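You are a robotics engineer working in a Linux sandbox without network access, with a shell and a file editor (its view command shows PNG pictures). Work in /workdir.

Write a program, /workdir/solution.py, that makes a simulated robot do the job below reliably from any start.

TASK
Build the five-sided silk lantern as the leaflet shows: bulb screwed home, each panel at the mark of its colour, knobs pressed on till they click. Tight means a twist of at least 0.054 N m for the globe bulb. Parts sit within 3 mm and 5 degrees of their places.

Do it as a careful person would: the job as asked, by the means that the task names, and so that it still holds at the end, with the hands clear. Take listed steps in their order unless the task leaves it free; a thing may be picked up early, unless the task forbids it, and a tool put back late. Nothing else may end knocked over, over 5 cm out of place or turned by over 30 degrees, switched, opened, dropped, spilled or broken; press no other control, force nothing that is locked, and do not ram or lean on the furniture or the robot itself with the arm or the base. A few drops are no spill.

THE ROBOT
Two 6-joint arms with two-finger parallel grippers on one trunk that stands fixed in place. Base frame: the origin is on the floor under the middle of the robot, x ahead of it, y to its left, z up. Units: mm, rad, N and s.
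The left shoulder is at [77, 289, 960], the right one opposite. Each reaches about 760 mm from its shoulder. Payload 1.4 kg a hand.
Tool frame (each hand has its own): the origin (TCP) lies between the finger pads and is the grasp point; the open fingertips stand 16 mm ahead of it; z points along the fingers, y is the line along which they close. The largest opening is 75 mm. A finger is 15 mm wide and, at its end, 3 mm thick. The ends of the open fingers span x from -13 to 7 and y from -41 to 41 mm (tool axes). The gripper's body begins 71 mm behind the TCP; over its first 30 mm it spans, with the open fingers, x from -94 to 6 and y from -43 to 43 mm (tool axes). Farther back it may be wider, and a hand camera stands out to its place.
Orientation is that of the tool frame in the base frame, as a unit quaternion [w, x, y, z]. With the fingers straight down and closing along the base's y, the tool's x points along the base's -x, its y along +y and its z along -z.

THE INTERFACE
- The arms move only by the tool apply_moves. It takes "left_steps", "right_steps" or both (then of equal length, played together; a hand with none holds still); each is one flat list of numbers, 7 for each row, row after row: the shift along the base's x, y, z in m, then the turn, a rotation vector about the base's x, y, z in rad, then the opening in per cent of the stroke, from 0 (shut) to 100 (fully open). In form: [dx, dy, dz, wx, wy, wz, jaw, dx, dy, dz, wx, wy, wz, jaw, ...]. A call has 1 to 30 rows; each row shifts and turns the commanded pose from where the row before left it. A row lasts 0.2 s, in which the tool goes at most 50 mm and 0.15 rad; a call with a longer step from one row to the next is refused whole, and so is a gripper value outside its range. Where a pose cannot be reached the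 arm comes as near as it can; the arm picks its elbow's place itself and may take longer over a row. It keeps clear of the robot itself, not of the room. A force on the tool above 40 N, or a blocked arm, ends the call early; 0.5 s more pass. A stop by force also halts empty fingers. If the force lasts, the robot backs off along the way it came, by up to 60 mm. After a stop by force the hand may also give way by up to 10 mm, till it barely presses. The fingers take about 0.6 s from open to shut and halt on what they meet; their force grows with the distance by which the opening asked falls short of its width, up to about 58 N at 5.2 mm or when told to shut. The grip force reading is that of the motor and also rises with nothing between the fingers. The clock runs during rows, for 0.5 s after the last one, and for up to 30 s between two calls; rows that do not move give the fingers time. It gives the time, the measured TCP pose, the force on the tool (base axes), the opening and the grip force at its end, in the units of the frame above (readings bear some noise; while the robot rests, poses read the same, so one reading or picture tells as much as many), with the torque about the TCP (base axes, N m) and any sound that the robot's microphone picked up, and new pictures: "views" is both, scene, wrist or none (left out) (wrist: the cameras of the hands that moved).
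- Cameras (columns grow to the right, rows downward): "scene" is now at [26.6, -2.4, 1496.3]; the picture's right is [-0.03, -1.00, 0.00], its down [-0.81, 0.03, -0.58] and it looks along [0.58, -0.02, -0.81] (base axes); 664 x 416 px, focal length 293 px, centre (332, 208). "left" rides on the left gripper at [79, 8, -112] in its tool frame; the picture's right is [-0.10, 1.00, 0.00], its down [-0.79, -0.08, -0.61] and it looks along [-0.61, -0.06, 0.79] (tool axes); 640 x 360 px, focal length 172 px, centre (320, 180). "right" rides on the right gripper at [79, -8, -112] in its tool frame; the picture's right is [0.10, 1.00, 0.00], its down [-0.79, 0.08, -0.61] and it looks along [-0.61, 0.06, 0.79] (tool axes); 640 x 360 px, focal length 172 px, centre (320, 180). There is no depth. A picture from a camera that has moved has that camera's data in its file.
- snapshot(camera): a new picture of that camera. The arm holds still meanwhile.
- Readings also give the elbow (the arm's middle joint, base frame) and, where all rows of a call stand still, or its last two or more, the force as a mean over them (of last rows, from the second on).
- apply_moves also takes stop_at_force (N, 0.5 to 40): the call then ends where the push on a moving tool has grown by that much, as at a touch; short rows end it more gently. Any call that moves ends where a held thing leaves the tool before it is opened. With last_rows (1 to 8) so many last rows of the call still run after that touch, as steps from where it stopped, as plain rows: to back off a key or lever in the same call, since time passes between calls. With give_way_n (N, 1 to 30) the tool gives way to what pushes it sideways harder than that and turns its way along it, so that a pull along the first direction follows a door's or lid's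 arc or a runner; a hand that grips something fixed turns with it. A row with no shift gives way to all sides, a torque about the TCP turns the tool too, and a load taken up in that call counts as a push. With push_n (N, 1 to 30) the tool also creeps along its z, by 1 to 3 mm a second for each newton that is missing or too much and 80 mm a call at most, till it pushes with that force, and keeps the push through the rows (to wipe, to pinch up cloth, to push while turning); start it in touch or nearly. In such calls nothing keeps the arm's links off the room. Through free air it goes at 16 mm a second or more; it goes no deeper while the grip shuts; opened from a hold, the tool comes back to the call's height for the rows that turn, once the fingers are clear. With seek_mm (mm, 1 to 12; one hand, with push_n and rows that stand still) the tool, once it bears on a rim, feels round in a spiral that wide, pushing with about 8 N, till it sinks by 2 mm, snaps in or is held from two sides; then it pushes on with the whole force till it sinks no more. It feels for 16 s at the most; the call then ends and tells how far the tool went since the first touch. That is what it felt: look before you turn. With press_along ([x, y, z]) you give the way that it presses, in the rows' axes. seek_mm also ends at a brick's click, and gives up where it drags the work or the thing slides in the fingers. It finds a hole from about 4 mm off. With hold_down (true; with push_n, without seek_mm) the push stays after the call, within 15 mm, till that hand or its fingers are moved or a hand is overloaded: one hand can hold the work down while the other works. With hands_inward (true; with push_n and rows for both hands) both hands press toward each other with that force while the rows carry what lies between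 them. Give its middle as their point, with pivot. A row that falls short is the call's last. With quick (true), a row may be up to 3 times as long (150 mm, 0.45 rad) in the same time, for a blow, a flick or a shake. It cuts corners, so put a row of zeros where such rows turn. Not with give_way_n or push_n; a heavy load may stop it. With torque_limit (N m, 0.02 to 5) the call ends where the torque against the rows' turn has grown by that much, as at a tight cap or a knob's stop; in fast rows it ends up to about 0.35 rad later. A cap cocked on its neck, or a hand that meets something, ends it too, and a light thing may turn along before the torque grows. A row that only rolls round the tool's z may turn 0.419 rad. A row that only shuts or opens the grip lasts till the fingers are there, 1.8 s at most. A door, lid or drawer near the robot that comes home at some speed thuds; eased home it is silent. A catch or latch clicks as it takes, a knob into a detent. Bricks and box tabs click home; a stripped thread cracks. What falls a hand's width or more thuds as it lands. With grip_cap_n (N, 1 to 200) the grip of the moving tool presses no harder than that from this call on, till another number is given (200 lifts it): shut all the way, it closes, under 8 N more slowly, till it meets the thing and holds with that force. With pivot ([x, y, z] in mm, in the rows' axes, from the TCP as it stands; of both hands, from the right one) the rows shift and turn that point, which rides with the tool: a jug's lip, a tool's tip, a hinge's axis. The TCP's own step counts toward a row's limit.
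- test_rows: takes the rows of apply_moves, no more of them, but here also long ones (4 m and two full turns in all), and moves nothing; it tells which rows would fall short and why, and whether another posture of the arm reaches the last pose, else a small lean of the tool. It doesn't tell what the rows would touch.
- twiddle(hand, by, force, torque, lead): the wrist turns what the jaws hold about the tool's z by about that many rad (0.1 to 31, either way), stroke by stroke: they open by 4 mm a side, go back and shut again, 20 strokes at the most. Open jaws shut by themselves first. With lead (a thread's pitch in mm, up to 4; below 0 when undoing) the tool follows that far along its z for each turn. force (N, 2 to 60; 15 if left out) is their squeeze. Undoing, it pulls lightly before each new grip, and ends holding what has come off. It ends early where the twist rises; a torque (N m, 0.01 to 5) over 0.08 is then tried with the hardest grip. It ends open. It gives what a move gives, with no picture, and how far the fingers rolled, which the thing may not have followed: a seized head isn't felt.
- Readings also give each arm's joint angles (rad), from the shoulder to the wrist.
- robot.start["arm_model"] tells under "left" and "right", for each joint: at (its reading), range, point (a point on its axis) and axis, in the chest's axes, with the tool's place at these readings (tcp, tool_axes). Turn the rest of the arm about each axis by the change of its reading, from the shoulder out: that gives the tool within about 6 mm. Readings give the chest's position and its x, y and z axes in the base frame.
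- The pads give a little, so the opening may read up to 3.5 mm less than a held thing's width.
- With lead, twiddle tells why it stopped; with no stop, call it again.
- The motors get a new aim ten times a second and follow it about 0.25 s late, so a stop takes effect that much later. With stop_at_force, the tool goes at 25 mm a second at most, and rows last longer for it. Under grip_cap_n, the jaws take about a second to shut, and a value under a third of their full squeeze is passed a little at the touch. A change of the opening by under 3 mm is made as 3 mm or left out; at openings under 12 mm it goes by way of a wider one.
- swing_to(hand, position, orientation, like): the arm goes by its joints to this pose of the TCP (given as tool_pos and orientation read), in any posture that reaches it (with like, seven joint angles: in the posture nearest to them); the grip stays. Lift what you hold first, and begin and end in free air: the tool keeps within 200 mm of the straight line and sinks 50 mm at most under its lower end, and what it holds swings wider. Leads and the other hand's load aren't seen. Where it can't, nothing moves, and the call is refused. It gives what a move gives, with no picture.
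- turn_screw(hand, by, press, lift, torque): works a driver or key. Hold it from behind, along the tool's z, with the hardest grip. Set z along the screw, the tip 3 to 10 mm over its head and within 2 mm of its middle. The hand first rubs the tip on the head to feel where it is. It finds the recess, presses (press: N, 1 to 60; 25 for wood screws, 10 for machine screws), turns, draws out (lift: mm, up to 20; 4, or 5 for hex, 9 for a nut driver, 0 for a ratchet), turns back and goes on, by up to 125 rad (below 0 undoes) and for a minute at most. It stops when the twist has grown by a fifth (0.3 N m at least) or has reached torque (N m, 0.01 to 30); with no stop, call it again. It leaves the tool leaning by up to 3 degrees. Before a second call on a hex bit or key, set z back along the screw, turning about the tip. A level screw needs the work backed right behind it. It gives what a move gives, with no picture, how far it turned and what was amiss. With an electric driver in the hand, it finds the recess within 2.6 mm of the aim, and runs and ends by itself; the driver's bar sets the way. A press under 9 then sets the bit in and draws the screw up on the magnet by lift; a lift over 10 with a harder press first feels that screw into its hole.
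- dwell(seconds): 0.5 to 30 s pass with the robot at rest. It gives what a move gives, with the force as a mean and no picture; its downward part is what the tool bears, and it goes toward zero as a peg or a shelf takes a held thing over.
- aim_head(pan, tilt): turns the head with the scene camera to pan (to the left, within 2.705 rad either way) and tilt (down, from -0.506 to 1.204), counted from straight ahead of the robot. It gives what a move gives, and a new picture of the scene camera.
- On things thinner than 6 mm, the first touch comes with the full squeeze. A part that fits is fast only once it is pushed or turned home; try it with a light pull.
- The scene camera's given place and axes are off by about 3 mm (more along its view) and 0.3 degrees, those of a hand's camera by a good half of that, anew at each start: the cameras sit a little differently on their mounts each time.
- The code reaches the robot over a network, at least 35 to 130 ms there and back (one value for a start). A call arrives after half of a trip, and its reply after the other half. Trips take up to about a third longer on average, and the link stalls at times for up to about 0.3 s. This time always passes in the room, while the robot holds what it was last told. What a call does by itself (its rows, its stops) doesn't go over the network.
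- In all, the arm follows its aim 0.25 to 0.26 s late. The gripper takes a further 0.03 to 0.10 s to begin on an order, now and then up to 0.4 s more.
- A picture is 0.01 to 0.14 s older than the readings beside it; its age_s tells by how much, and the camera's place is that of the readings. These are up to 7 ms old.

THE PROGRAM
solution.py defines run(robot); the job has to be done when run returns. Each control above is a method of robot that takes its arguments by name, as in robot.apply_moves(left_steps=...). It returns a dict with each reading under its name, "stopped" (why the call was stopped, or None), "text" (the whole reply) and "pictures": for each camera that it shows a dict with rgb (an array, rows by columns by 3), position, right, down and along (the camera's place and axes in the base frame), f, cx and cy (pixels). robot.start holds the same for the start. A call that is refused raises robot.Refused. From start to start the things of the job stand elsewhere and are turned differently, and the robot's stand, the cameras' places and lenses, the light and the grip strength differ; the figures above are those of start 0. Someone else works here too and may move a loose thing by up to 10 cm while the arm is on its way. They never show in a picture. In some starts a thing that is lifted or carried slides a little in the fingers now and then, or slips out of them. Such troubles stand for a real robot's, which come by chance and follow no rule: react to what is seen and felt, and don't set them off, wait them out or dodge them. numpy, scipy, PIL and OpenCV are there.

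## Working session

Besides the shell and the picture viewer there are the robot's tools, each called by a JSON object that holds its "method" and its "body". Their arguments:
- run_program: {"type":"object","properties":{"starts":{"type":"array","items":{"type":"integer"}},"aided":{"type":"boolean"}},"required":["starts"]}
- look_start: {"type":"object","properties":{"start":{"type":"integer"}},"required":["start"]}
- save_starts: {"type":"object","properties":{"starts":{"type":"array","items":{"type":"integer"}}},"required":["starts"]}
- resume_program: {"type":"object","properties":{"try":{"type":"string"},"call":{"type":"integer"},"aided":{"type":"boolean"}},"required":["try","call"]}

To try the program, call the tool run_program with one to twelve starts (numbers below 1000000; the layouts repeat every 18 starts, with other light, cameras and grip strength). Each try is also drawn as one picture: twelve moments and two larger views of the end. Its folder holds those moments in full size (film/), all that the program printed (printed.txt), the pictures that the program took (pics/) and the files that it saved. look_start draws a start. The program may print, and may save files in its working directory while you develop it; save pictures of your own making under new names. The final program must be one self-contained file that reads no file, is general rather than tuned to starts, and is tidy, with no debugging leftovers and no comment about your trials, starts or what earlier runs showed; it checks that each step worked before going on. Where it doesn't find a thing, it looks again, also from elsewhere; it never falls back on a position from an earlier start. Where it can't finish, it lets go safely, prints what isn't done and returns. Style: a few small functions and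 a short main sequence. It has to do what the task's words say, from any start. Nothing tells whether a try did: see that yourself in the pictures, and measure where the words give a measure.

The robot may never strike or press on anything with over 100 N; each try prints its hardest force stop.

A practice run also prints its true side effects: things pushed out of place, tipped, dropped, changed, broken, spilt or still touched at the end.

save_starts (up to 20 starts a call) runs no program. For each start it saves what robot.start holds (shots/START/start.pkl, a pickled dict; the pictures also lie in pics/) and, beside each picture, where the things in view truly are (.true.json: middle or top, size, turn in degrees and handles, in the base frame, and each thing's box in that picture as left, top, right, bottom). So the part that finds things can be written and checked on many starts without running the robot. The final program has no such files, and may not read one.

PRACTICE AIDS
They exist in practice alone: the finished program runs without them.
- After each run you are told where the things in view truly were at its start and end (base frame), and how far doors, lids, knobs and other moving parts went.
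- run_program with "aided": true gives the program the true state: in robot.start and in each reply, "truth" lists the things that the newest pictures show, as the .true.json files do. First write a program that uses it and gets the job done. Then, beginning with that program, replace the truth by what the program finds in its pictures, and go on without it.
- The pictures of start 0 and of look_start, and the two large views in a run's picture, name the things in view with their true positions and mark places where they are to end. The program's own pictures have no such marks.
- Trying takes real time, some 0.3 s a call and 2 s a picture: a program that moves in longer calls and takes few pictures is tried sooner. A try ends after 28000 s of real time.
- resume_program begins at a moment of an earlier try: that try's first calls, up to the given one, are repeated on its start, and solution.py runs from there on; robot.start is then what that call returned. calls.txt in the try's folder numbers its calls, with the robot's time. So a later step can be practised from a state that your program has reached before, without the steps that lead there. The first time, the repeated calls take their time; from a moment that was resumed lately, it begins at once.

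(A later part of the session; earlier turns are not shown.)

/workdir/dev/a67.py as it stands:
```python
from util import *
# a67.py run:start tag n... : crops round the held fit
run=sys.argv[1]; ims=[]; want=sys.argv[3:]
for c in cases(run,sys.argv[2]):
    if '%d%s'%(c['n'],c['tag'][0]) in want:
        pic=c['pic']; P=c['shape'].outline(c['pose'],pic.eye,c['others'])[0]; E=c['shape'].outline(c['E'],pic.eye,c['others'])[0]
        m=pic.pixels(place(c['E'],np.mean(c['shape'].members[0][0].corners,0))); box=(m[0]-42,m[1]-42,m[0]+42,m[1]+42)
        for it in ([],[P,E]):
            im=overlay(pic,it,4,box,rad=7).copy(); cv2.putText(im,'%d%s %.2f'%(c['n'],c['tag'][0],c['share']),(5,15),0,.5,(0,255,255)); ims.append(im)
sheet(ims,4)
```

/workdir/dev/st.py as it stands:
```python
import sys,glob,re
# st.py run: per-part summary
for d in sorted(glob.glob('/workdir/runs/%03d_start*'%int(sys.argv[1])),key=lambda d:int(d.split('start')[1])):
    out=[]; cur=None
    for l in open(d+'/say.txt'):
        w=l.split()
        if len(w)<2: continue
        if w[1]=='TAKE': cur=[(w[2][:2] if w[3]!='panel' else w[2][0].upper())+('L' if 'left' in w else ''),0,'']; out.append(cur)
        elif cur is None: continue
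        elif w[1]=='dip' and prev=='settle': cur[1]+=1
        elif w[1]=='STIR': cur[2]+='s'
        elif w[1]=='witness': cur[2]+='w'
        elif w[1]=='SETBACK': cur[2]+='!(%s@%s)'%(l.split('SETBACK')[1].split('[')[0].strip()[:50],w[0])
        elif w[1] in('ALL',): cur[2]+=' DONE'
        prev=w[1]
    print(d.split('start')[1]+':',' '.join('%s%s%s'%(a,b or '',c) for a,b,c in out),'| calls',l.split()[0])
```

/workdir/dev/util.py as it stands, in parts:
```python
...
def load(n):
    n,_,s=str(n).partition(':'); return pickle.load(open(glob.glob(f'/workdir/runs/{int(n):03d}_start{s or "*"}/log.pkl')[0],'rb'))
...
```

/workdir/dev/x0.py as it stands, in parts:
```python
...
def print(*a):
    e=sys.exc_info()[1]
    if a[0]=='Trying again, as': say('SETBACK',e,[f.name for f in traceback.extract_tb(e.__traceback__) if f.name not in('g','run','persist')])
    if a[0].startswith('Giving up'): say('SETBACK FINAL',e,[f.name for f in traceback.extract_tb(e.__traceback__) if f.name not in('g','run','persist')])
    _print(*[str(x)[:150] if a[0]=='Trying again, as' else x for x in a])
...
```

```bash
cd /workdir/dev; grep -n -i "knob" ../runs/040_start7/say.txt | head -80
```

```text
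7:5   spot knob True [349.6 256.0 740.2] 0.82
8:5   spot knob True [350.5 165.0 740.2] 0.81
9:5   spot knob True [389.9 171.7 740.2] 0.79
10:5   spot knob True [328.3 110.8 740.3] 0.78
11:5   spot knob True [305.4 258.7 740.2] 0.77
340:529 TAKE knob right cost 0.5 lean 0 0 [328.3 110.8 740.3]
341:532     r see knob 27/0.84 [5.5 3.9 1.4 0.3 -0.2 -0.0] 
342:538     r see knob 28/0.61 [0.1 0.6 3.2 0.3 -0.2 0.0] 
344:549     r see knob 22/0.49 [-1.9 1.6 -2.4 -0.2 0.1 0.2] BAD
345:549 SETBACK the knob is not where it was ['set_knob', 'build_in', 'bring', 'take', 'close_in', 'approach', 'sight']
346:553   spot knob True [632.7 -183.2 740.5] 0.27
347:553 TAKE knob left cost 1.0 lean 20 20 [349.6 256.0 740.2]
348:555     l see knob 38/0.84 [0.3 -0.7 0.4 -0.0 -0.1 -0.0] 
349:559     l see knob 37/0.82 [-0.8 -0.6 -0.1 0.0 0.1 -0.0] 
351:567     l see knob 34/0.77 [0.8 -0.0 0.1 -0.0 -0.1 0.0] 
353:575     l held knob 31/0.76 [0.2 0.3 0.0 -0.0 0.0 -0.0] 
355:577     l held knob 27/0.66 [-0.0 0.0 0.0 -0.0 -0.0 0.0] 
358:580     l held knob 29/0.71 [0.1 -0.0 0.0 0.0 0.0 -0.0] 
365:591     l held knob 29/0.72 [0.4 -0.1 0.0 0.0 0.0 -0.0] 
373:605     l held knob 32/0.78 [-0.5 0.0 -0.0 -0.0 -0.0 -0.0] 
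377:610     l held knob 29/0.71 [0.0 0.1 0.0 0.0 0.0 -0.0] 
384:624     l held knob 28/0.70 [0.1 -0.1 0.0 0.0 0.0 -0.0] 
395:638    truth knob [22.7 -68.9 165.0] y-114 t0;
397:638 TAKE knob left cost 0.9 lean 20 20 [305.4 258.7 740.2]
398:640     l see knob 35/0.78 [-0.2 -0.8 0.3 -0.0 -0.0 -0.0] 
399:644     l see knob 33/0.73 [-0.6 -0.1 -0.3 0.0 0.1 -0.0] 
401:652     l see knob 32/0.73 [0.8 -0.0 -0.4 0.0 0.0 0.0] 
403:659     l held knob 31/0.76 [0.0 0.2 0.0 -0.0 0.0 -0.0] 
405:661     l held knob 31/0.76 [0.0 0.2 -0.0 -0.0 0.0 -0.0] 
408:667     l held knob 29/0.71 [-0.3 0.0 -0.0 -0.0 -0.0 -0.0] 
420:680 TAKE knob right cost 0.9 lean 20 20 [350.5 165.0 740.2]
421:683     r see knob 33/0.73 [3.8 -0.8 2.4 0.2 -0.1 -0.2] 
422:688     r see knob 39/0.87 [-4.0 0.6 -0.9 -0.1 0.1 0.2] 
424:696     r see knob 18/0.41 [0.1 -0.4 3.2 0.2 -0.1 -0.0] BAD
425:696 SETBACK the knob is not where it was ['set_knob', 'build_in', 'bring', 'take', 'close_in', 'approach', 'sight']
426:700   spot knob True [329.0 110.8 740.3] 0.79
427:700 TAKE knob right cost 1.3 lean 30 30 [389.9 171.7 740.2]
428:702     r see knob 38/0.86 [3.6 -1.1 -0.6 -0.0 -0.0 -0.2] 
429:704     r see knob 30/0.70 [-2.8 1.1 0.7 0.0 0.1 -0.2] 
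431:716     r see knob 30/0.70 [1.2 1.6 1.0 0.0 -0.0 0.0] 
433:720     r held knob 27/0.66 [-0.4 0.0 -0.0 -0.0 -0.0 0.0] 
435:722     r held knob 22/0.54 [0.3 0.5 0.0 -0.0 0.0 0.0] 
438:726     r held knob 26/0.63 [0.0 -0.5 0.0 0.0 0.0 -0.0] 
448:738    truth knob [21.1 68.8 165.0] y103 t0;
450:738 TAKE knob right cost 0.5 lean 0 0 [329.0 110.8 740.3]
451:740     r see knob 39/0.87 [0.8 4.4 3.0 0.4 -0.3 0.1] 
452:746     r see knob 35/0.76 [1.5 0.2 1.9 0.1 -0.1 -0.0] 
454:755     r see knob 22/0.49 [0.3 2.8 0.3 0.0 -0.1 0.1] BAD
455:755 SETBACK the knob is not where it was ['set_knob', 'build_in', 'bring', 'take', 'close_in', 'approach', 'sight']
456:759   spot knob False [5000.0 0.0 740.0] 0.20
457:759 SETBACK no grasp takes the knob to its place ['set_knob', 'build_in', 'bring', 'next_move']
458:760   spot knob True [350.3 164.7 740.2] 0.84
459:760 TAKE knob right cost 1.3 lean 20 20 [350.3 164.7 740.2]
460:762     r see knob 36/0.82 [1.7 -1.1 0.9 0.0 -0.0 -0.1] 
461:768     r see knob 30/0.67 [-3.3 1.4 0.6 -0.1 0.0 0.1] 
463:775     r see knob 26/0.59 [0.2 -0.3 1.2 0.1 0.0 0.0] 
465:783     r held knob 29/0.69 [-1.0 -0.0 -0.0 0.0 -0.0 -0.0] 
467:785     r held knob 26/0.65 [-0.4 -0.1 -0.0 0.0 -0.0 0.0] 
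470:788     r held knob 25/0.61 [0.1 0.4 0.0 -0.0 0.0 0.0] 
477:801     r held knob 28/0.70 [-0.2 0.4 -0.0 -0.0 0.0 -0.0] 
487:814    truth knob [71.5 -0.2 165.0] y-57 t0; knob [21.1 68.8 165.0] y103 t0;
489:816   spot knob False [5000.0 0.0 740.0] 0.25
490:818   spot knob False [5000.0 0.0 740.0] 0.09
491:820   spot knob False [5000.0 0.0 740.0] 0.10
492:822   spot knob False [5000.0 0.0 740.0] 0.11
493:825   spot knob True [329.0 118.4 740.2] 0.44
494:825 TAKE knob right cost 0.9 lean 20 20 [329.0 118.4 740.2]
495:827     r see knob 32/0.71 [3.0 -2.6 1.4 0.0 -0.0 -0.2] 
496:829     r see knob 32/0.71 [-0.5 -0.6 0.7 0.0 0.0 -0.0] 
498:838     r see knob 21/0.48 [0.3 -0.1 -0.4 -0.0 0.0 0.0] BAD
499:838 SETBACK the knob is not where it was ['set_knob', 'build_in', 'bring', 'take', 'close_in', 'approach', 'sight']
500:842   spot knob True [633.3 -183.5 740.5] 0.28
501:842 SETBACK no grasp takes the knob to its place ['set_knob', 'build_in', 'bring', 'next_move']
502:843   spot knob False [5000.0 0.0 740.0] 0.17
503:844   spot knob False [5000.0 0.0 740.0] 0.16
504:846   spot knob False [5000.0 0.0 740.0] 0.11
505:848   spot knob True [327.1 113.2 740.3] 0.87
506:848 TAKE knob right cost 1.2 lean 20 20 [327.1 113.2 740.3]
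507:851     r see knob 39/0.87 [1.3 0.3 0.8 0.1 -0.1 -0.1] 
508:857     r see knob 31/0.69 [-2.0 1.5 0.3 -0.1 0.0 0.1] 
```

```bash
cd /workdir/dev; export OMP_NUM_THREADS=1; python a67.py 40:7 'see knob' 538r 549r 696r 755r 838r 567l; python -c "
from PIL import Image; print(Image.open('/workdir/tmp/a.png').size)"; cat util.py
```

```text
(1344, 1008)
import sys,glob,pickle,os,json,time
_src=''.join(open(f).read() for f in sorted(glob.glob('/workdir/src/p*.py')))
exec(compile(_src,'src','exec'))
np.set_printoptions(precision=2,suppress=True,linewidth=180)
def overlay(pic,items,sc=3,box=None,gamma=0.7,rad=6):
    im=cv2.resize((255*(pic.rgb[:,:,::-1]/255.)**gamma).astype(np.uint8),None,fx=sc,fy=sc,interpolation=cv2.INTER_CUBIC)
    for k,P in enumerate(items):
        if isinstance(P,tuple): P=P[0].outline(P[1],pic.eye,P[2] if len(P)>2 else ())[0]
        for u in pic.pixels(np.array(P,float).reshape(-1,3)):
            if np.all(np.abs(u)<5000): cv2.circle(im,tuple(((u+.5)*sc*8-4).astype(int)),rad,[(0,255,0),(0,0,255),(255,255,0),(255,0,255)][k%4],-1,cv2.LINE_AA,3)
    if box is not None: box=[int(max(b,0)) for b in box]; im=im[box[1]*sc:box[3]*sc,box[0]*sc:box[2]*sc]
    return im
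def sheet(ims,cols,name='/workdir/tmp/a.png'):
    H=max(i.shape[0] for i in ims); W=max(i.shape[1] for i in ims); rows=(len(ims)+cols-1)//cols
    g=np.zeros((rows*H,cols*W,3),np.uint8)
    for k,i in enumerate(ims): g[k//cols*H:k//cols*H+i.shape[0],k%cols*W:k%cols*W+i.shape[1]]=i
    cv2.imwrite(name,g)
def load(n):
    n,_,s=str(n).partition(':'); return pickle.load(open(glob.glob(f'/workdir/runs/{int(n):03d}_start{s or "*"}/log.pkl')[0],'rb'))
def truth_base(t): return upright(t['centre'],rad(t['yaw']+90))@shift(-10.13,0,-30)
def shots(n):
    out=[]
    last={}
    for r in load(n):
        last.update({k:v for k,v in r.items() if k.endswith('opening')})
        if 'cam' in r:
            p=Picture(r['pictures'][r['arm']]); p.pose=r['cam']; p.r=r; p.tool=r['tool']; p.occ=gripper_shape(last[r['arm']+'_opening']).solids(r['tool'],1.0); out.append(p)
    return out
def fitparams(fn,par,views,free,reaches=(3,2,1.5,1.5,1.2,1.2),sig=(3,3,3,2,2,2),verbose=True):
    """views: list of [pic, pose, others]; poses are refitted (weak prior); par dict; free names"""
    n=len(free); exp=[v[1].copy() for v in views]
    for reach in reaches:
        H=np.eye(n)*1e-2; g=np.zeros(n); keepers=[]; tot=0; ok=0; ss=0
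        S=fn(**par); Sd=[fn(**{**par,k:par[k]+1e-3}) for k in free]
        for v,e in zip(views,exp):
            pic,P,oth=v; pts,tan,lay=S.outline(P,pic.eye,oth); px,nr=pic.outward(pts,tan); keep=pic.contains(px)
            D=[]
            for s in Sd:
                p2=s.outline(P,pic.eye,oth)[0]
                if len(p2)!=len(pts):
                    from scipy.spatial import cKDTree; p2=p2[cKDTree(p2).query(pts)[1]]
                D.append((((pic.pixels(p2)-px)*nr).sum(1)/1e-3).clip(-20,20))
            D=np.array(D).T[keep]
            f=Fit.__new__(Fit); f.pose=P; A,gap,ql=f.measure(pic,oth,S,reach); A=A[:,:6]
            w=(ql>0.08)/(1+(gap/(0.4*reach))**2)**2/0.25
            pr=np.linalg.inv(spread(sig)); Hpp=A.T*w@A+pr; bp=A.T@(w*gap)+pr@twist_to(P,e); Hpd=A.T*w@D
            Hi=np.linalg.inv(Hpp); H+=D.T*w@D-Hpd.T@Hi@Hpd; g+=D.T@(w*gap)-Hpd.T@Hi@bp; keepers.append((Hi,bp,Hpd))
            good=(ql>0.08)&(np.abs(gap)<0.6); tot+=len(gap); ok+=good.sum(); ss+=(gap[good]**2).sum()
        d=np.linalg.solve(H,g)
        for k,x in zip(free,d): par[k]+=x
        for v,(Hi,bp,Hpd) in zip(views,keepers): v[1]=nudged(v[1],Hi@(bp-Hpd@d))
    if verbose: print({k:(round(float(par[k]),2),round(float(s),2)) for k,s in zip(free,np.sqrt(np.diag(np.linalg.inv(H))))},ok,tot,round((ss/max(ok,1))**.5,2))
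    return par
def probe(pic,pts):
    px=pic.pixels(np.array(pts,float)).round().astype(int); return np.array(tones(cv2.blur(pic.rgb,(3,3))[px[:,1],px[:,0]])).T

def picture_of(r,cam=None):
    d=dict(list(r['pictures'].values())[0]); d['rgb']=cv2.imdecode(d['rgb'],1); p=Picture(d)
    if cam is not None: p.pose=cam
    return p
def cases(run,key=''):
    for r in load(run):
        for c in r.get('refit',[]):
            if key in c['tag']:
                get=lambda n: globals()[n] if isinstance(n,str) else globals()[n[0]][n[1]]
                yield dict(c,n=r['n'],pic=picture_of(r,c['cam']),shape=Group(*[(get(n),at) for n,at in c['members']]),others=[o.astype(float) for o in c['others']],truth=r.get('truth'))
if os.path.exists('/workdir/tmp/a.png'): os.remove('/workdir/tmp/a.png')
def ck_room(run,tag):
    import io,zlib,base64
    L=load(run); st=[r['ck'][tag] for r in L if tag in r.get('ck',{})][-1]
    named={k:v for k,v in globals().items() if isinstance(v,(Shape,Kind))}; named.update({('PANELS',c):s for c,s in PANELS.items()}); named.update(robot=None,reply=None,none=None)
    class U(pickle.Unpickler):
        def persistent_load(s,k): return globals()[k[1]] if k[0]=='class' else named[k]
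    return U(io.BytesIO(zlib.decompress(base64.b85decode(st[1])))).load()
```

View /workdir/tmp/a.png

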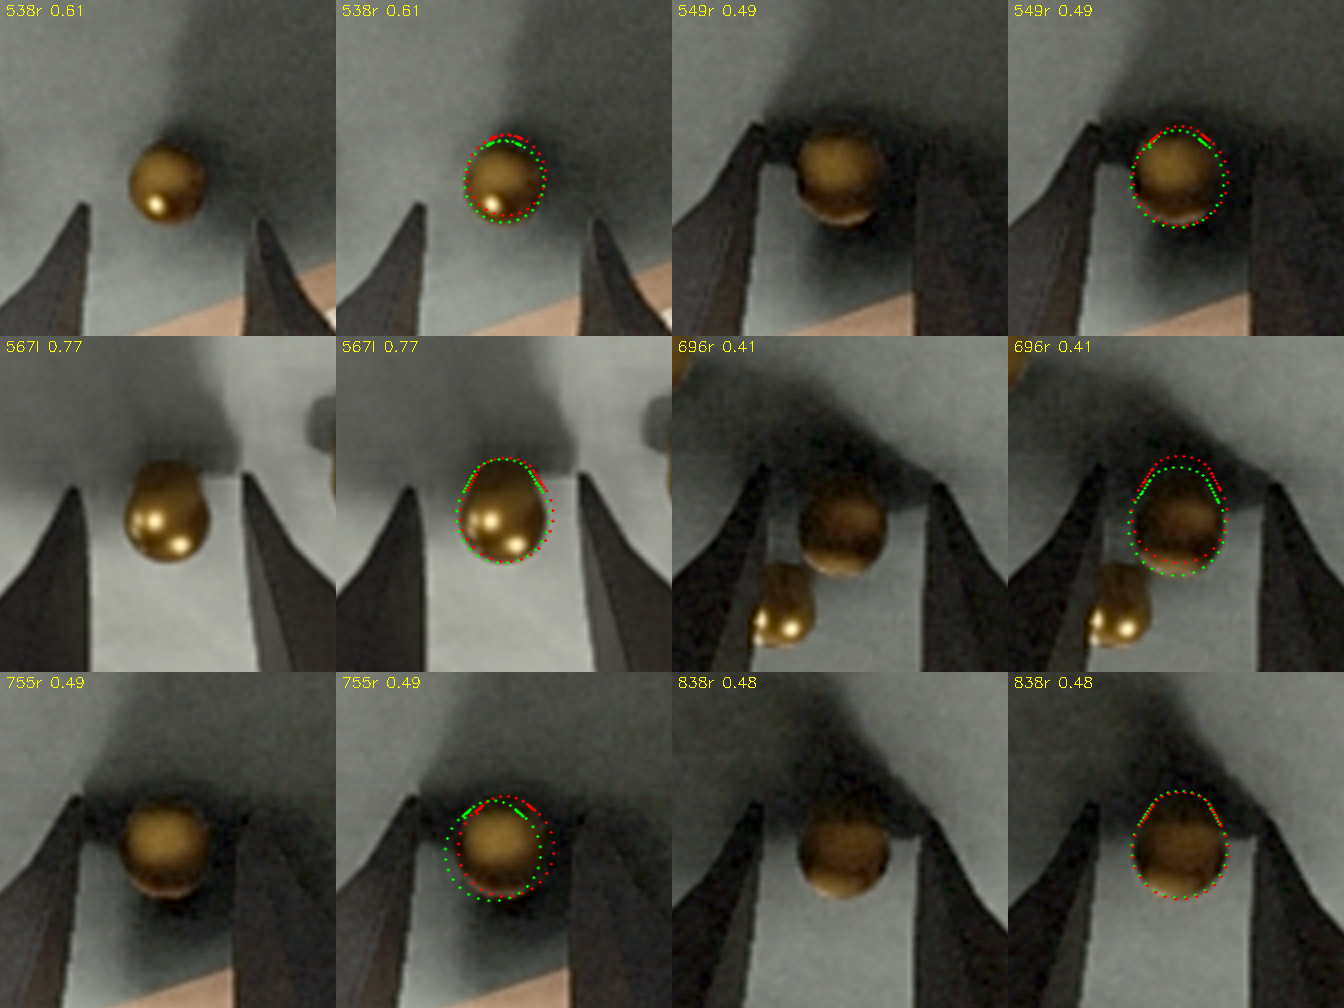

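```bash
cd /workdir/dev; python st.py 40; awk '$1>=985 && $1<=1030' ../runs/040_start0/say.txt | cut -c1-220; grep -h "see knob" ../runs/04*/say.txt ../runs/039*/say.txt | awk '{print $5}' | cut -d/ -f2 | sort -n | awk '{printf "%s ",$1}'
```

```text
0: buL1w po po1ss po2 po12w!(the post does not go in@423)s po1 po1 Y1 B1 G1 R1 P3w riL4 knL!(the knob is not where it was@823) knL1 knL2 kn1 knL1!(the left arm was stopped: stopped in row 6 (left h@1002) kn!(the knob is not where it was@1013) kn!(the knob is not where it was@1031) kn!(the knob is not where it was@1061)!(no grasp takes the knob to its place@1065)!(no grasp takes the knob to its place@1066)!(FINAL no grasp takes the knob to its place@1072) | calls 1073
2: buL1w po1 po1 po1 po1 po1 Y1 B1 G1 R2 P1 ri1 kn1 knL!(the knob is not where it was@531) kn1 kn1 kn2 knL1 DONE | calls 721
6: buL1w po1 po1 po1 po1 po1 Y1 B1 G1 R3ws P1w ri7 kn1 knL1 kn2 kn!(the knob is not where it was@820) kn2!(the knob is nowhere to be seen@904) kn1 DONE | calls 958
7: buL1w po1 po1 po1 po1 po1 Y1 B1 G1 R1 P4w riL1 kn!(the knob is not where it was@549) knL4 knL1 kn!(the knob is not where it was@696) kn1 kn!(the knob is not where it was@755)!(no grasp takes the knob to its place@759) kn2 kn!(the knob is not where it was@838)!(no grasp takes the knob to its place@842) kn2 DONE | calls 915
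9: buL1w!(the bulb is not home@66) bu1w po2 po1 po1 po1 po1 Y1 B1 G1 R1 P1 riL1 knL1 kn2 kn1 knL2 knL1 DONE | calls 780
10: buL1w po4w po1 po1 po1 po1!(no way for the right arm@312) Y1 B1w G1 R1 P1 riL!(the left arm was stopped: stopped in row 5 (left h@518) riL!(the ring is not where it was@524) riL2!(the ring is not home@570) riL1 knL1 knL1 kn1 kn1 kn1 DONE | calls 794
986    glide [-1.3 -0.5 16.5 0.0 0.2 -0.1] F [0.5 1.4 0.1] o 17.6
987     l see ring 289/0.72 [-3.0 -2.3 0.1 -0.2 0.1 -0.1] 
987     l held knob 26/0.65 [0.0 -0.0 0.0 0.0 0.0 -0.0] 
994    settle [-1.3 -0.0 13.6 -0.0 0.5 0.0] F [-1.2 -0.4 0.4] o 17.6
995    dip [-1.8 0.1 7.1 -0.1 1.1 -0.1] F [-1.8 -0.1 0.2] o 17.6
997    dip [-2.3 0.1 2.5 -0.1 1.6 -0.1] F [-1.7 -0.6 0.3] o 17.6
998    glide [1.4 0.5 3.1 0.0 -0.2 -0.0] F [2.3 -0.1 1.8] o 17.6
999    bear [-0.5 0.6 0.4 0.2 -0.2 -0.0] F [1.6 0.2 8.3] o 17.6
1000    bear [-0.8 0.4 -0.6 0.1 -0.1 -0.1] F [0.2 0.1 10.1] o 17.6
1001    bear [-2.2 0.2 -2.5 0.0 0.3 -0.1] F [-0.9 -0.3 12.4] o 17.6
1002   [apply_moves] stopped in row 6 (left hand): the arm was blocked; the commanded pose is now the measured one heard: snap stopped in row 6 (left hand): the arm was blocked; the commanded pose is now the measured one
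1002 SETBACK the left arm was stopped: stopped in row 6 (left hand): the arm was blocked; the commanded pose is now the measured one ['set_knob', 'build_in', 'press', 'bear', 'follow', 'follow', 'play']
1008   spot knob False [5000.0 0.0 740.0] 0.24
1010   spot knob True [453.7 21.4 740.3] 0.29
1010 TAKE knob right cost 1.8 lean 20 20 [453.7 21.4 740.3]
1013     r see knob 0/0.00 [0.0 0.0 0.0 0.0 0.0 0.0] BAD
1013 SETBACK the knob is not where it was ['set_knob', 'build_in', 'bring', 'take', 'close_in', 'approach', 'sight']
1017   spot knob False [5000.0 0.0 740.0] 0.20
1018   spot knob True [380.1 137.7 740.1] 0.80
1018 TAKE knob right cost 1.3 lean 20 19 [380.1 137.7 740.1]
1020     r see knob 36/0.80 [1.7 1.4 5.5 0.5 -0.3 -0.0] 
1024     r see knob 38/0.84 [-1.2 1.2 1.5 0.0 -0.0 -0.0] 
1030   table felt dz -1.4 F [0.9 1.1 -0.8]
0.00 0.00 0.30 0.41 0.42 0.43 0.48 0.49 0.49 0.50 0.55 0.56 0.58 0.59 0.59 0.61 0.61 0.62 0.62 0.62 0.63 0.64 0.64 0.65 0.67 0.67 0.67 0.68 0.68 0.69 0.69 0.69 0.70 0.70 0.70 0.70 0.71 0.71 0.72 0.72 0.73 0.73 0.73 0.73 0.73 0.73 0.73 0.73 0.74 0.74 0.74 0.75 0.75 0.76 0.76 0.76 0.76 0.76 0.76 0.76 0.76 0.76 0.76 0.76 0.76 0.76 0.76 0.77 0.77 0.77 0.78 0.78 0.78 0.78 0.78 0.79 0.79 0.79 0.79 0.79 0.79 0.80 0.80 0.80 0.80 0.80 0.80 0.80 0.82 0.82 0.82 0.82 0.82 0.82 0.82 0.82 0.82 0.82 0.82 0.82 0.82 0.84 0.84 0.84 0.84 0.84 0.85 0.85 0.85 0.86 0.86 0.86 0.87 0.87 0.87 0.87 0.87 0.87 0.87 0.88 0.89 0.89 0.89 0.89 0.89 0.89 0.91 0.93 0.93 0.93 0.93 0.93 0.93 0.96 
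```

```bash
cd /workdir/dev; awk '$1>=290 && $1<=450' ../runs/040_start0/say.txt | cut -c1-150
```

```text
290    dip [-0.8 0.4 12.3 -0.5 0.3 -0.1] F [0.1 0.0 1.3] o 21.4
292    dip [-0.5 -0.0 11.7 -0.7 0.3 -0.1] F [-0.4 -1.9 3.8] o 21.4
295    dip [0.7 0.2 15.4 1.7 2.7 -0.1] F [1.0 0.7 -1.0] o 21.4
296    glide [1.5 2.2 24.3 2.6 2.3 -0.1] F [2.1 1.9 -0.2] o 21.4
297    glide [-0.8 0.7 42.0 0.0 0.3 0.0] F [-0.9 -1.3 -0.6] o 21.4
298   witness at [-206.1 -16.1 122.2] lean 39
299     r see base 318/0.69 [-0.3 -0.6 -0.0 -0.0 0.0 -0.0] 
299     r held post 91/0.73 [-0.3 0.1 -0.5 -0.1 0.4 0.8] 
300     l see base 266/0.77 [1.0 4.2 -4.0 0.6 0.0 -0.4] 
300     l held post 69/0.51 [-3.1 0.8 -0.9 0.1 5.0 1.1] 
303    settle [-1.2 -4.5 49.2 -2.4 0.8 0.2] F [-0.8 -0.6 -1.7] o 21.4
304    glide [-2.1 -5.9 19.3 -1.5 0.4 -0.1] F [0.5 0.5 2.8] o 21.4
305     r see base 286/0.70 [0.1 0.1 0.2 0.0 -0.0 -0.0] 
305     r held post 80/0.62 [3.8 -0.6 0.0 0.1 -0.0 -1.3] 
306     l see base 254/0.74 [1.2 -0.8 0.7 -0.1 -0.1 0.2] 
306     l held post 49/0.49 [-4.3 0.9 2.4 0.1 -0.5 0.9] BAD
313    settle [0.8 2.3 17.2 0.7 -0.3 0.2] F [0.9 1.1 -0.3] o 21.4
314    dip [1.3 3.3 17.1 0.7 -0.3 0.2] F [-0.3 -0.6 4.2] o 21.4
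315    dip [1.5 3.4 17.0 0.7 -0.3 0.2] F [-0.0 -1.9 4.2] o 21.4
318    dip [1.5 3.9 15.5 0.9 -0.2 0.1] F [1.0 0.2 -0.4] o 21.4
319    glide [-0.8 0.1 18.0 0.1 0.2 0.2] F [0.1 -0.8 -0.7] o 21.4
320     r see base 286/0.67 [0.4 0.5 0.1 0.1 -0.1 -0.0] 
320     r held post 96/0.74 [2.2 -0.7 -0.2 0.1 0.1 -1.1] 
321     l see base 261/0.77 [-0.3 -1.2 0.2 -0.1 -0.0 0.0] 
321     l held post 47/0.46 [0.3 0.1 0.7 -0.0 0.7 0.1] BAD
328    settle [2.7 0.2 20.2 0.2 -0.5 -0.1] F [-0.3 0.4 -0.2] o 21.4
329    dip [1.1 -3.0 12.6 -0.8 -0.1 0.1] F [0.4 -1.4 2.6] o 21.4
331    dip [1.0 -3.1 12.4 -0.9 0.0 0.0] F [-0.0 -1.4 5.4] o 21.4
334    dip [0.9 -2.6 14.7 -0.6 -0.1 0.1] F [-0.2 0.1 -1.1] o 21.4
335    glide [0.7 -1.4 18.8 -0.2 -0.2 0.1] F [0.2 0.1 -1.5] o 21.4
336     r see base 281/0.68 [-0.9 0.7 -0.0 0.1 0.1 -0.1] 
336     r held post 85/0.65 [0.6 -0.2 0.8 0.0 -0.8 -0.1] 
337     l see base 260/0.78 [-0.4 -0.3 -0.0 -0.0 -0.0 -0.0] 
337     l held post 59/0.57 [-0.6 1.3 0.8 0.1 0.3 1.3] 
338    settle [-0.6 2.1 19.6 0.2 0.1 -0.3] F [1.4 1.4 -1.0] o 21.4
339    dip [-2.1 -0.6 11.9 -0.8 0.6 -0.2] F [0.2 -0.9 0.1] o 21.4
341    dip [-2.4 -0.2 10.3 -0.8 0.7 -0.1] F [0.6 -1.7 4.6] o 21.4
344    dip [-1.8 2.1 18.5 0.1 0.1 -0.1] F [1.2 0.8 -1.3] o 21.4
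345    glide [-3.5 -0.3 18.9 -0.6 0.6 -0.8] F [0.5 0.9 -1.3] o 21.4
346    glide [-2.1 0.5 43.6 0.1 0.1 -0.2] F [-0.8 0.2 -1.3] o 21.4
347     r see base 313/0.68 [1.0 -0.8 -0.4 -0.1 -0.1 -0.0] 
347     r held post 89/0.68 [2.5 -1.8 0.7 0.1 -0.6 -0.8] 
348     l see base 262/0.79 [-0.3 -0.3 -0.0 -0.0 -0.0 -0.1] 
348     l held post 80/0.57 [-0.5 0.7 -0.5 0.2 0.9 0.9] 
349    settle [-0.7 1.2 43.1 0.3 -0.3 -0.1] F [-0.5 0.9 -1.5] o 21.4
350    glide [-0.8 0.0 21.7 0.2 -0.3 0.1] F [-0.3 -0.6 -0.8] o 21.4
351     r see base 296/0.68 [-0.3 0.3 0.3 -0.0 0.0 0.0] 
351     r held post 89/0.68 [0.6 -0.5 0.0 0.0 -0.0 -0.4] 
352     l see base 256/0.78 [-0.1 -0.2 -0.0 0.0 -0.0 -0.0] 
352     l held post 61/0.58 [0.5 0.8 1.0 0.1 -0.2 0.9] 
355    settle [-0.6 4.3 17.9 0.7 -0.4 0.0] F [-0.1 -0.9 0.9] o 21.4
356    dip [-1.3 2.6 13.0 0.2 -0.1 0.1] F [-0.7 -0.4 0.4] o 21.4
357    dip [-1.5 2.2 12.3 -0.0 -0.0 0.1] F [-1.7 -2.3 3.7] o 21.4
360    dip [-2.0 2.0 15.8 0.2 -0.2 0.1] F [0.3 0.6 -0.9] o 21.4
361    glide [-2.9 -0.4 18.7 -0.2 0.0 0.2] F [-0.6 -0.6 -1.6] o 21.4
362     r see base 306/0.70 [0.7 0.1 -0.1 0.0 -0.1 -0.0] 
362     r held post 87/0.66 [0.4 -1.1 0.1 0.1 -0.1 -0.7] 
363     l see base 255/0.78 [0.0 -0.2 0.0 0.0 -0.0 0.0] 
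363     l held post 60/0.59 [-0.2 0.3 -0.3 0.1 0.4 0.4] 
370    settle [4.9 0.6 22.5 0.4 -0.6 -0.1] F [0.9 0.9 -0.7] o 21.4
373    dip [3.6 -2.3 13.6 -0.7 -0.1 0.0] F [-0.2 -1.2 3.3] o 21.4
375    dip [3.2 -2.4 13.4 -0.8 0.0 -0.1] F [-0.5 -2.0 5.2] o 21.4
378    dip [2.6 -2.5 14.6 -0.7 0.1 -0.1] F [0.3 0.3 -1.0] o 21.4
379    glide [2.3 -0.5 20.1 -0.1 -0.2 -0.1] F [1.9 0.9 -0.3] o 21.4
380     r see base 314/0.73 [-0.9 0.5 -0.0 0.0 0.1 0.0] 
380     r held post 77/0.59 [0.6 -0.5 0.9 0.0 -0.9 -0.3] 
381     l see base 251/0.77 [-0.4 -0.1 -0.0 -0.0 0.0 -0.1] 
381     l held post 66/0.62 [1.3 0.4 0.4 0.1 0.9 0.5] 
388    settle [0.8 0.1 18.6 -0.0 -0.3 0.0] F [-0.2 1.0 -0.1] o 21.4
389    dip [-0.9 -3.0 11.9 -1.0 0.2 0.0] F [-1.0 -2.1 1.7] o 21.4
390    dip [-1.0 -3.0 11.8 -1.1 0.2 0.0] F [-1.1 -1.7 3.6] o 21.4
393    dip [-1.7 -3.9 14.4 -1.1 0.3 0.0] F [-0.2 1.0 -0.8] o 21.4
394    glide [-0.5 -1.0 19.5 -0.2 -0.1 0.1] F [1.5 2.2 -0.7] o 21.4
395    glide [-0.1 -0.6 42.7 -0.3 -0.1 0.0] F [-0.5 -0.1 -1.0] o 21.4
396     r see base 330/0.71 [0.9 -0.3 0.2 0.0 -0.1 -0.0] 
396     r held post 94/0.72 [0.0 -0.7 0.8 0.0 -0.8 -0.4] 
397     l see base 255/0.78 [0.0 0.2 -0.0 0.0 -0.0 -0.0] 
397     l held post 80/0.57 [0.0 0.5 -0.3 0.1 0.7 0.6] 
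397    settle [-0.6 -0.7 42.0 -0.4 0.0 -0.2] F [-0.5 -0.1 -1.0] o 21.4
398    glide [-0.6 -0.6 22.5 -0.0 -0.2 -0.2] F [-0.6 0.1 0.7] o 21.4
399     r see base 312/0.70 [-0.7 -0.0 -0.4 -0.0 0.1 0.0] 
399     r held post 93/0.71 [0.0 -0.4 0.3 0.0 -0.3 -0.3] 
400     l see base 253/0.78 [0.0 -0.1 -0.0 0.0 -0.0 -0.0] 
400     l held post 75/0.69 [0.5 0.7 -0.0 0.1 0.0 0.9] 
405    settle [3.1 2.0 19.2 0.6 -0.4 -0.2] F [-0.2 -0.2 0.1] o 21.4
406    dip [1.8 0.1 12.7 -0.1 0.1 -0.1] F [-1.2 -2.5 2.3] o 21.4
408    dip [1.7 0.2 12.7 -0.3 0.2 -0.1] F [-0.1 -1.9 5.7] o 21.4
411    dip [1.4 0.3 14.5 -0.1 -0.0 -0.1] F [0.9 0.4 -1.3] o 21.4
412    glide [0.1 -1.0 20.4 -0.0 0.0 -0.0] F [-0.1 0.6 -1.0] o 21.4
413     r see base 327/0.73 [0.4 0.6 0.7 0.1 -0.1 0.1] 
413     r held post 88/0.67 [0.4 -1.1 0.4 0.1 -0.3 -0.6] 
414     l see base 254/0.78 [-0.1 -0.1 -0.0 0.0 -0.0 -0.0] 
414     l held post 66/0.63 [0.1 0.6 -0.1 0.1 0.3 0.7] 
416    settle [-2.3 3.7 20.3 0.4 -0.2 -0.0] F [0.3 -0.3 -1.1] o 21.4
418    dip [-3.0 1.6 13.0 -0.5 0.1 -0.0] F [-0.3 0.3 0.4] o 21.4
420    dip [-3.1 1.5 12.7 -0.5 0.2 -0.0] F [0.1 -2.6 5.6] o 21.4
423    dip [-3.5 2.1 16.3 -0.2 0.0 0.0] F [0.5 1.6 -0.7] o 21.4
423 SETBACK the post does not go in ['set_post', 'build_in', 'bring', 'put', 'enter']
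425    glide [-1.4 -1.0 19.5 -0.2 0.0 -0.1] F [0.1 1.3 -1.2] o 21.4
426     r held post 86/0.66 [0.9 -0.7 -0.4 0.0 0.4 -0.4] 
429     r see base 345/0.71 [0.4 -0.7 -0.4 -0.1 -0.0 0.0] 
429     r held post 95/0.73 [-0.1 -0.1 1.1 0.0 -1.0 -0.3] 
429    settle [1.3 1.3 43.9 1.0 0.1 0.2] F [-0.4 0.2 -1.6] o 21.4
430    glide [0.5 -0.9 22.7 0.3 0.2 0.1] F [-0.9 -0.1 -0.0] o 21.4
431     r see base 347/0.75 [-1.2 0.1 -0.2 -0.0 0.2 0.0] 
431     r held post 95/0.73 [-0.1 -0.0 0.2 -0.0 -0.2 0.1] 
434    settle [0.9 1.5 19.7 0.3 -0.1 -0.0] F [-1.1 -0.8 0.3] o 21.4
435    dip [-0.1 -0.6 13.4 -0.3 0.2 -0.0] F [-0.1 -0.3 2.3] o 21.4
437    dip [-0.1 -0.6 13.1 -0.4 0.3 -0.0] F [-1.0 -1.2 4.9] o 21.4
439    dip [1.2 3.2 23.1 1.7 0.7 0.1] F [1.2 1.2 -0.3] o 21.4
440    glide [0.3 0.1 21.8 0.5 0.2 0.2] F [-1.5 -1.7 -0.8] o 21.4
441     r see base 330/0.72 [0.2 0.2 0.2 -0.0 -0.0 -0.0] 
441     r held post 97/0.75 [-0.1 0.0 0.4 -0.0 -0.4 0.0] 
448    settle [-0.7 3.1 20.6 0.5 -0.1 0.1] F [-1.3 -1.1 -0.1] o 21.4
449    dip [-1.9 0.6 12.3 -0.4 0.4 -0.0] F [0.1 -1.3 0.9] o 21.4
```

```bash
cd /workdir/dev; cat a60.py; awk '($1>=255 && $1<290) || ($1>449 && $1<480)' ../runs/040_start0/say.txt | cut -c1-150; python - <<'E'
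from util import *
L=load('40:0')
for r in L:
    if r['n'] in (305,336): print([t for t in r['truth'] if 'post' in t['name']][:6])
E
```

```text
from util import *
# a60.py run:start key : held-part estimate vs truth, relative to the base
L=load(sys.argv[1]); key=sys.argv[2]
for r in L:
    R=r.get('refit',[]); b=[c for c in R if 'see base' in c['tag']]; h=[c for c in R if 'held' in c['tag'] and key in c['tag']]
    if not(b and h): continue
    T=r.get('truth') or []; tb=[t for t in T if 'base' in t['name']]; tp=[t for t in T if key in t['name']]
    if not(tb and tp): print(r['n'],'no truth',[t['name'] for t in T]); continue
    B=truth_base(tb[0]); est=inv(b[0]['pose'])@h[0]['pose']
    tp=min(tp,key=lambda t:np.linalg.norm(np.array(t['centre'])-h[0]['pose'][:3,3]))
    c=place(inv(B),np.array(tp['centre'])); cz=float(sys.argv[3])
    e=place(est,cz*UP)-c; cam=inv(b[0]['pose'])@h[0]['cam']
    print(r['n'],'err base',e,'in cam',cam[:3,:3].T@e,'tilt est %.1f true %s'%(math.degrees(math.acos(min(est[2,2],1))),tp.get('tilt')),tp['centre'],tp.get('size'))
255 CHECKPOINT s6
255 TAKE post right cost 0.8 lean 40 40 [608.4 -309.3 758.4]
257     r see post rack 383/0.74 [-1.6 2.9 -2.3 -0.2 0.3 0.1] 
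257     r see post 95/0.95 [1.1 -1.1 0.1 5.0 -0.2 -0.3] 
260     r see post rack 453/0.90 [-0.2 -0.5 0.1 0.1 0.0 -0.0] 
260     r see post 95/0.96 [0.0 -0.1 -0.1 0.2 0.2 -0.2] 
266   gripped 21.4 [-1.7 0.0 -0.2 -0.0 -0.2 -0.0] F [-2.6 0.1 0.2]
268     r held post 96/0.74 [-0.6 0.4 0.5 -0.0 -0.5 0.2] 
270     r see base 340/0.74 [-2.0 1.7 -0.4 0.1 0.2 -0.2] 
270     r held post 90/0.70 [0.1 -0.1 0.0 0.0 0.0 -0.0] 
273    glide [1.8 0.1 21.4 -0.0 -0.5 0.0] F [0.9 -0.3 -0.0] o 21.4
274     r see base 306/0.70 [0.6 0.6 0.1 0.1 -0.1 0.0] 
274     r held post 96/0.74 [-0.0 -0.0 0.0 0.0 -0.0 -0.0] 
281    settle [1.8 0.9 18.4 0.2 -0.5 -0.0] F [-1.1 0.1 0.4] o 21.4
282    dip [1.6 -0.6 13.3 -0.4 -0.3 -0.1] F [-0.9 0.4 3.0] o 21.4
283    dip [1.3 -0.5 13.2 -0.4 -0.2 -0.0] F [-0.7 -1.1 4.3] o 21.4
286    dip [1.8 -0.5 14.5 0.4 0.6 -0.2] F [0.7 -0.5 -0.6] o 21.4
287    glide [-0.6 0.7 19.3 0.2 0.0 0.1] F [0.3 -0.6 -1.8] o 21.4
288     r see base 302/0.70 [1.0 0.1 0.0 0.0 -0.1 -0.0] 
288     r held post 88/0.68 [-0.0 0.0 0.1 0.0 -0.0 -0.0] 
289    settle [0.2 3.4 21.4 0.6 -0.1 -0.2] F [0.2 -0.1 -0.4] o 21.4
451    dip [-0.8 0.9 6.5 -0.7 0.4 -0.1] F [-0.1 -0.2 2.0] o 21.4
452    glide [-0.5 1.0 5.7 0.4 -0.1 -0.1] F [2.2 0.8 5.4] o 21.4
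453    STIR [-0.2 0.3 0.2 0.5 -0.4 0.2] F [-0.6 0.3 1.0] o 21.4
454    glide [-0.1 1.2 0.8 0.4 -0.2 0.1] F [-1.5 -1.7 0.5] o 21.4
455    bear [-0.1 1.1 -0.0 0.1 -0.1 0.2] F [-1.0 -2.0 3.8] o 21.4
456    bear [0.1 1.3 0.2 0.1 -0.1 0.2] F [-1.2 -1.8 1.0] o 21.4
459     r see base 466/0.78 [0.4 -0.6 -0.4 -0.0 -0.0 0.3] 
459     r see post 94/0.88 [0.1 0.0 -0.1 0.3 -0.0 -0.0] 
459    truth post [72.1 -0.2 92.0] y0 t0; post [21.9 68.7 92.0] y72 t0; post [21.7 -67.9 92.0] y-73 t0;
460 CHECKPOINT s7
460 TAKE post right cost 0.5 lean 30 30 [604.9 -352.9 758.3]
462     r see post rack 478/0.92 [-1.8 -4.6 0.1 -0.5 -0.3 -0.3] 
462     r see post 85/0.98 [0.6 -0.2 -0.1 -0.2 -0.8 0.0] 
465     r see post rack 467/0.90 [0.6 0.1 0.3 0.0 -0.2 -0.1] 
465     r see post 80/0.92 [0.4 0.0 -0.0 0.1 0.1 0.0] 
469   gripped 21.6 [0.8 0.0 -1.3 -0.0 0.2 -0.0] F [-2.9 0.5 0.1]
471     r held post 88/0.75 [-1.0 0.2 0.2 -0.0 -0.3 0.1] 
473     r see base 488/0.81 [-1.5 -0.4 -0.7 0.1 0.0 -0.1] 
473     r held post 73/0.62 [0.0 -0.0 0.0 0.0 -0.0 -0.0] 
476    glide [1.3 -0.8 20.8 -0.1 -0.2 0.1] F [-1.0 -0.6 -0.4] o 21.6
477     r see base 465/0.80 [0.6 -0.8 0.7 -0.1 -0.1 -0.1] 
477     r held post 75/0.64 [-0.0 0.1 0.1 -0.0 -0.1 0.0] 
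[{'name': 'grooved post', 'centre': [503.0, -85.0, 832.0], 'size': [23.0, 23.0, 144.0], 'yaw': 18.0, 'tilt': 0, 'foot_top_z': [760.0, 903.0]}, {'name': 'grooved post', 'centre': [434.0, -35.0, 832.0], 'size': [23.0, 23.0, 144.0], 'yaw': 90.0, 'tilt': 0, 'foot_top_z': [760.0, 903.0]}, {'name': 'grooved post', 'centre': [471.0, -166.0, 846.0], 'size': [23.0, 23.0, 144.0], 'yaw': -59.0, 'tilt': 2, 'foot_top_z': [774.0, 918.0]}, {'name': 'grooved post', 'centre': [599.0, -357.0, 816.0], 'size': [23.0, 23.0, 144.0], 'yaw': 175.0, 'tilt': 0, 'foot_top_z': [744.0, 887.0]}, {'name': 'grooved post', 'centre': [595.0, -402.0, 816.0], 'size': [23.0, 23.0, 144.0], 'yaw': 175.0, 'tilt': 0, 'foot_top_z': [744.0, 887.0]}]
[{'name': 'grooved post', 'centre': [503.0, -85.0, 832.0], 'size': [23.0, 23.0, 144.0], 'yaw': 18.0, 'tilt': 0, 'foot_top_z': [760.0, 903.0]}, {'name': 'grooved post', 'centre': [434.0, -35.0, 832.0], 'size': [23.0, 23.0, 144.0], 'yaw': 90.0, 'tilt': 0, 'foot_top_z': [760.0, 903.0]}, {'name': 'grooved post', 'centre': [476.0, -167.0, 850.0], 'size': [23.0, 23.0, 144.0], 'yaw': -59.0, 'tilt': 1, 'foot_top_z': [778.0, 922.0]}, {'name': 'grooved post', 'centre': [599.0, -357.0, 816.0], 'size': [23.0, 23.0, 144.0], 'yaw': 175.0, 'tilt': 0, 'foot_top_z': [744.0, 887.0]}, {'name': 'grooved post', 'centre': [595.0, -402.0, 816.0], 'size': [23.0, 23.0, 144.0], 'yaw': 175.0, 'tilt': 0, 'foot_top_z': [744.0, 887.0]}]
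```

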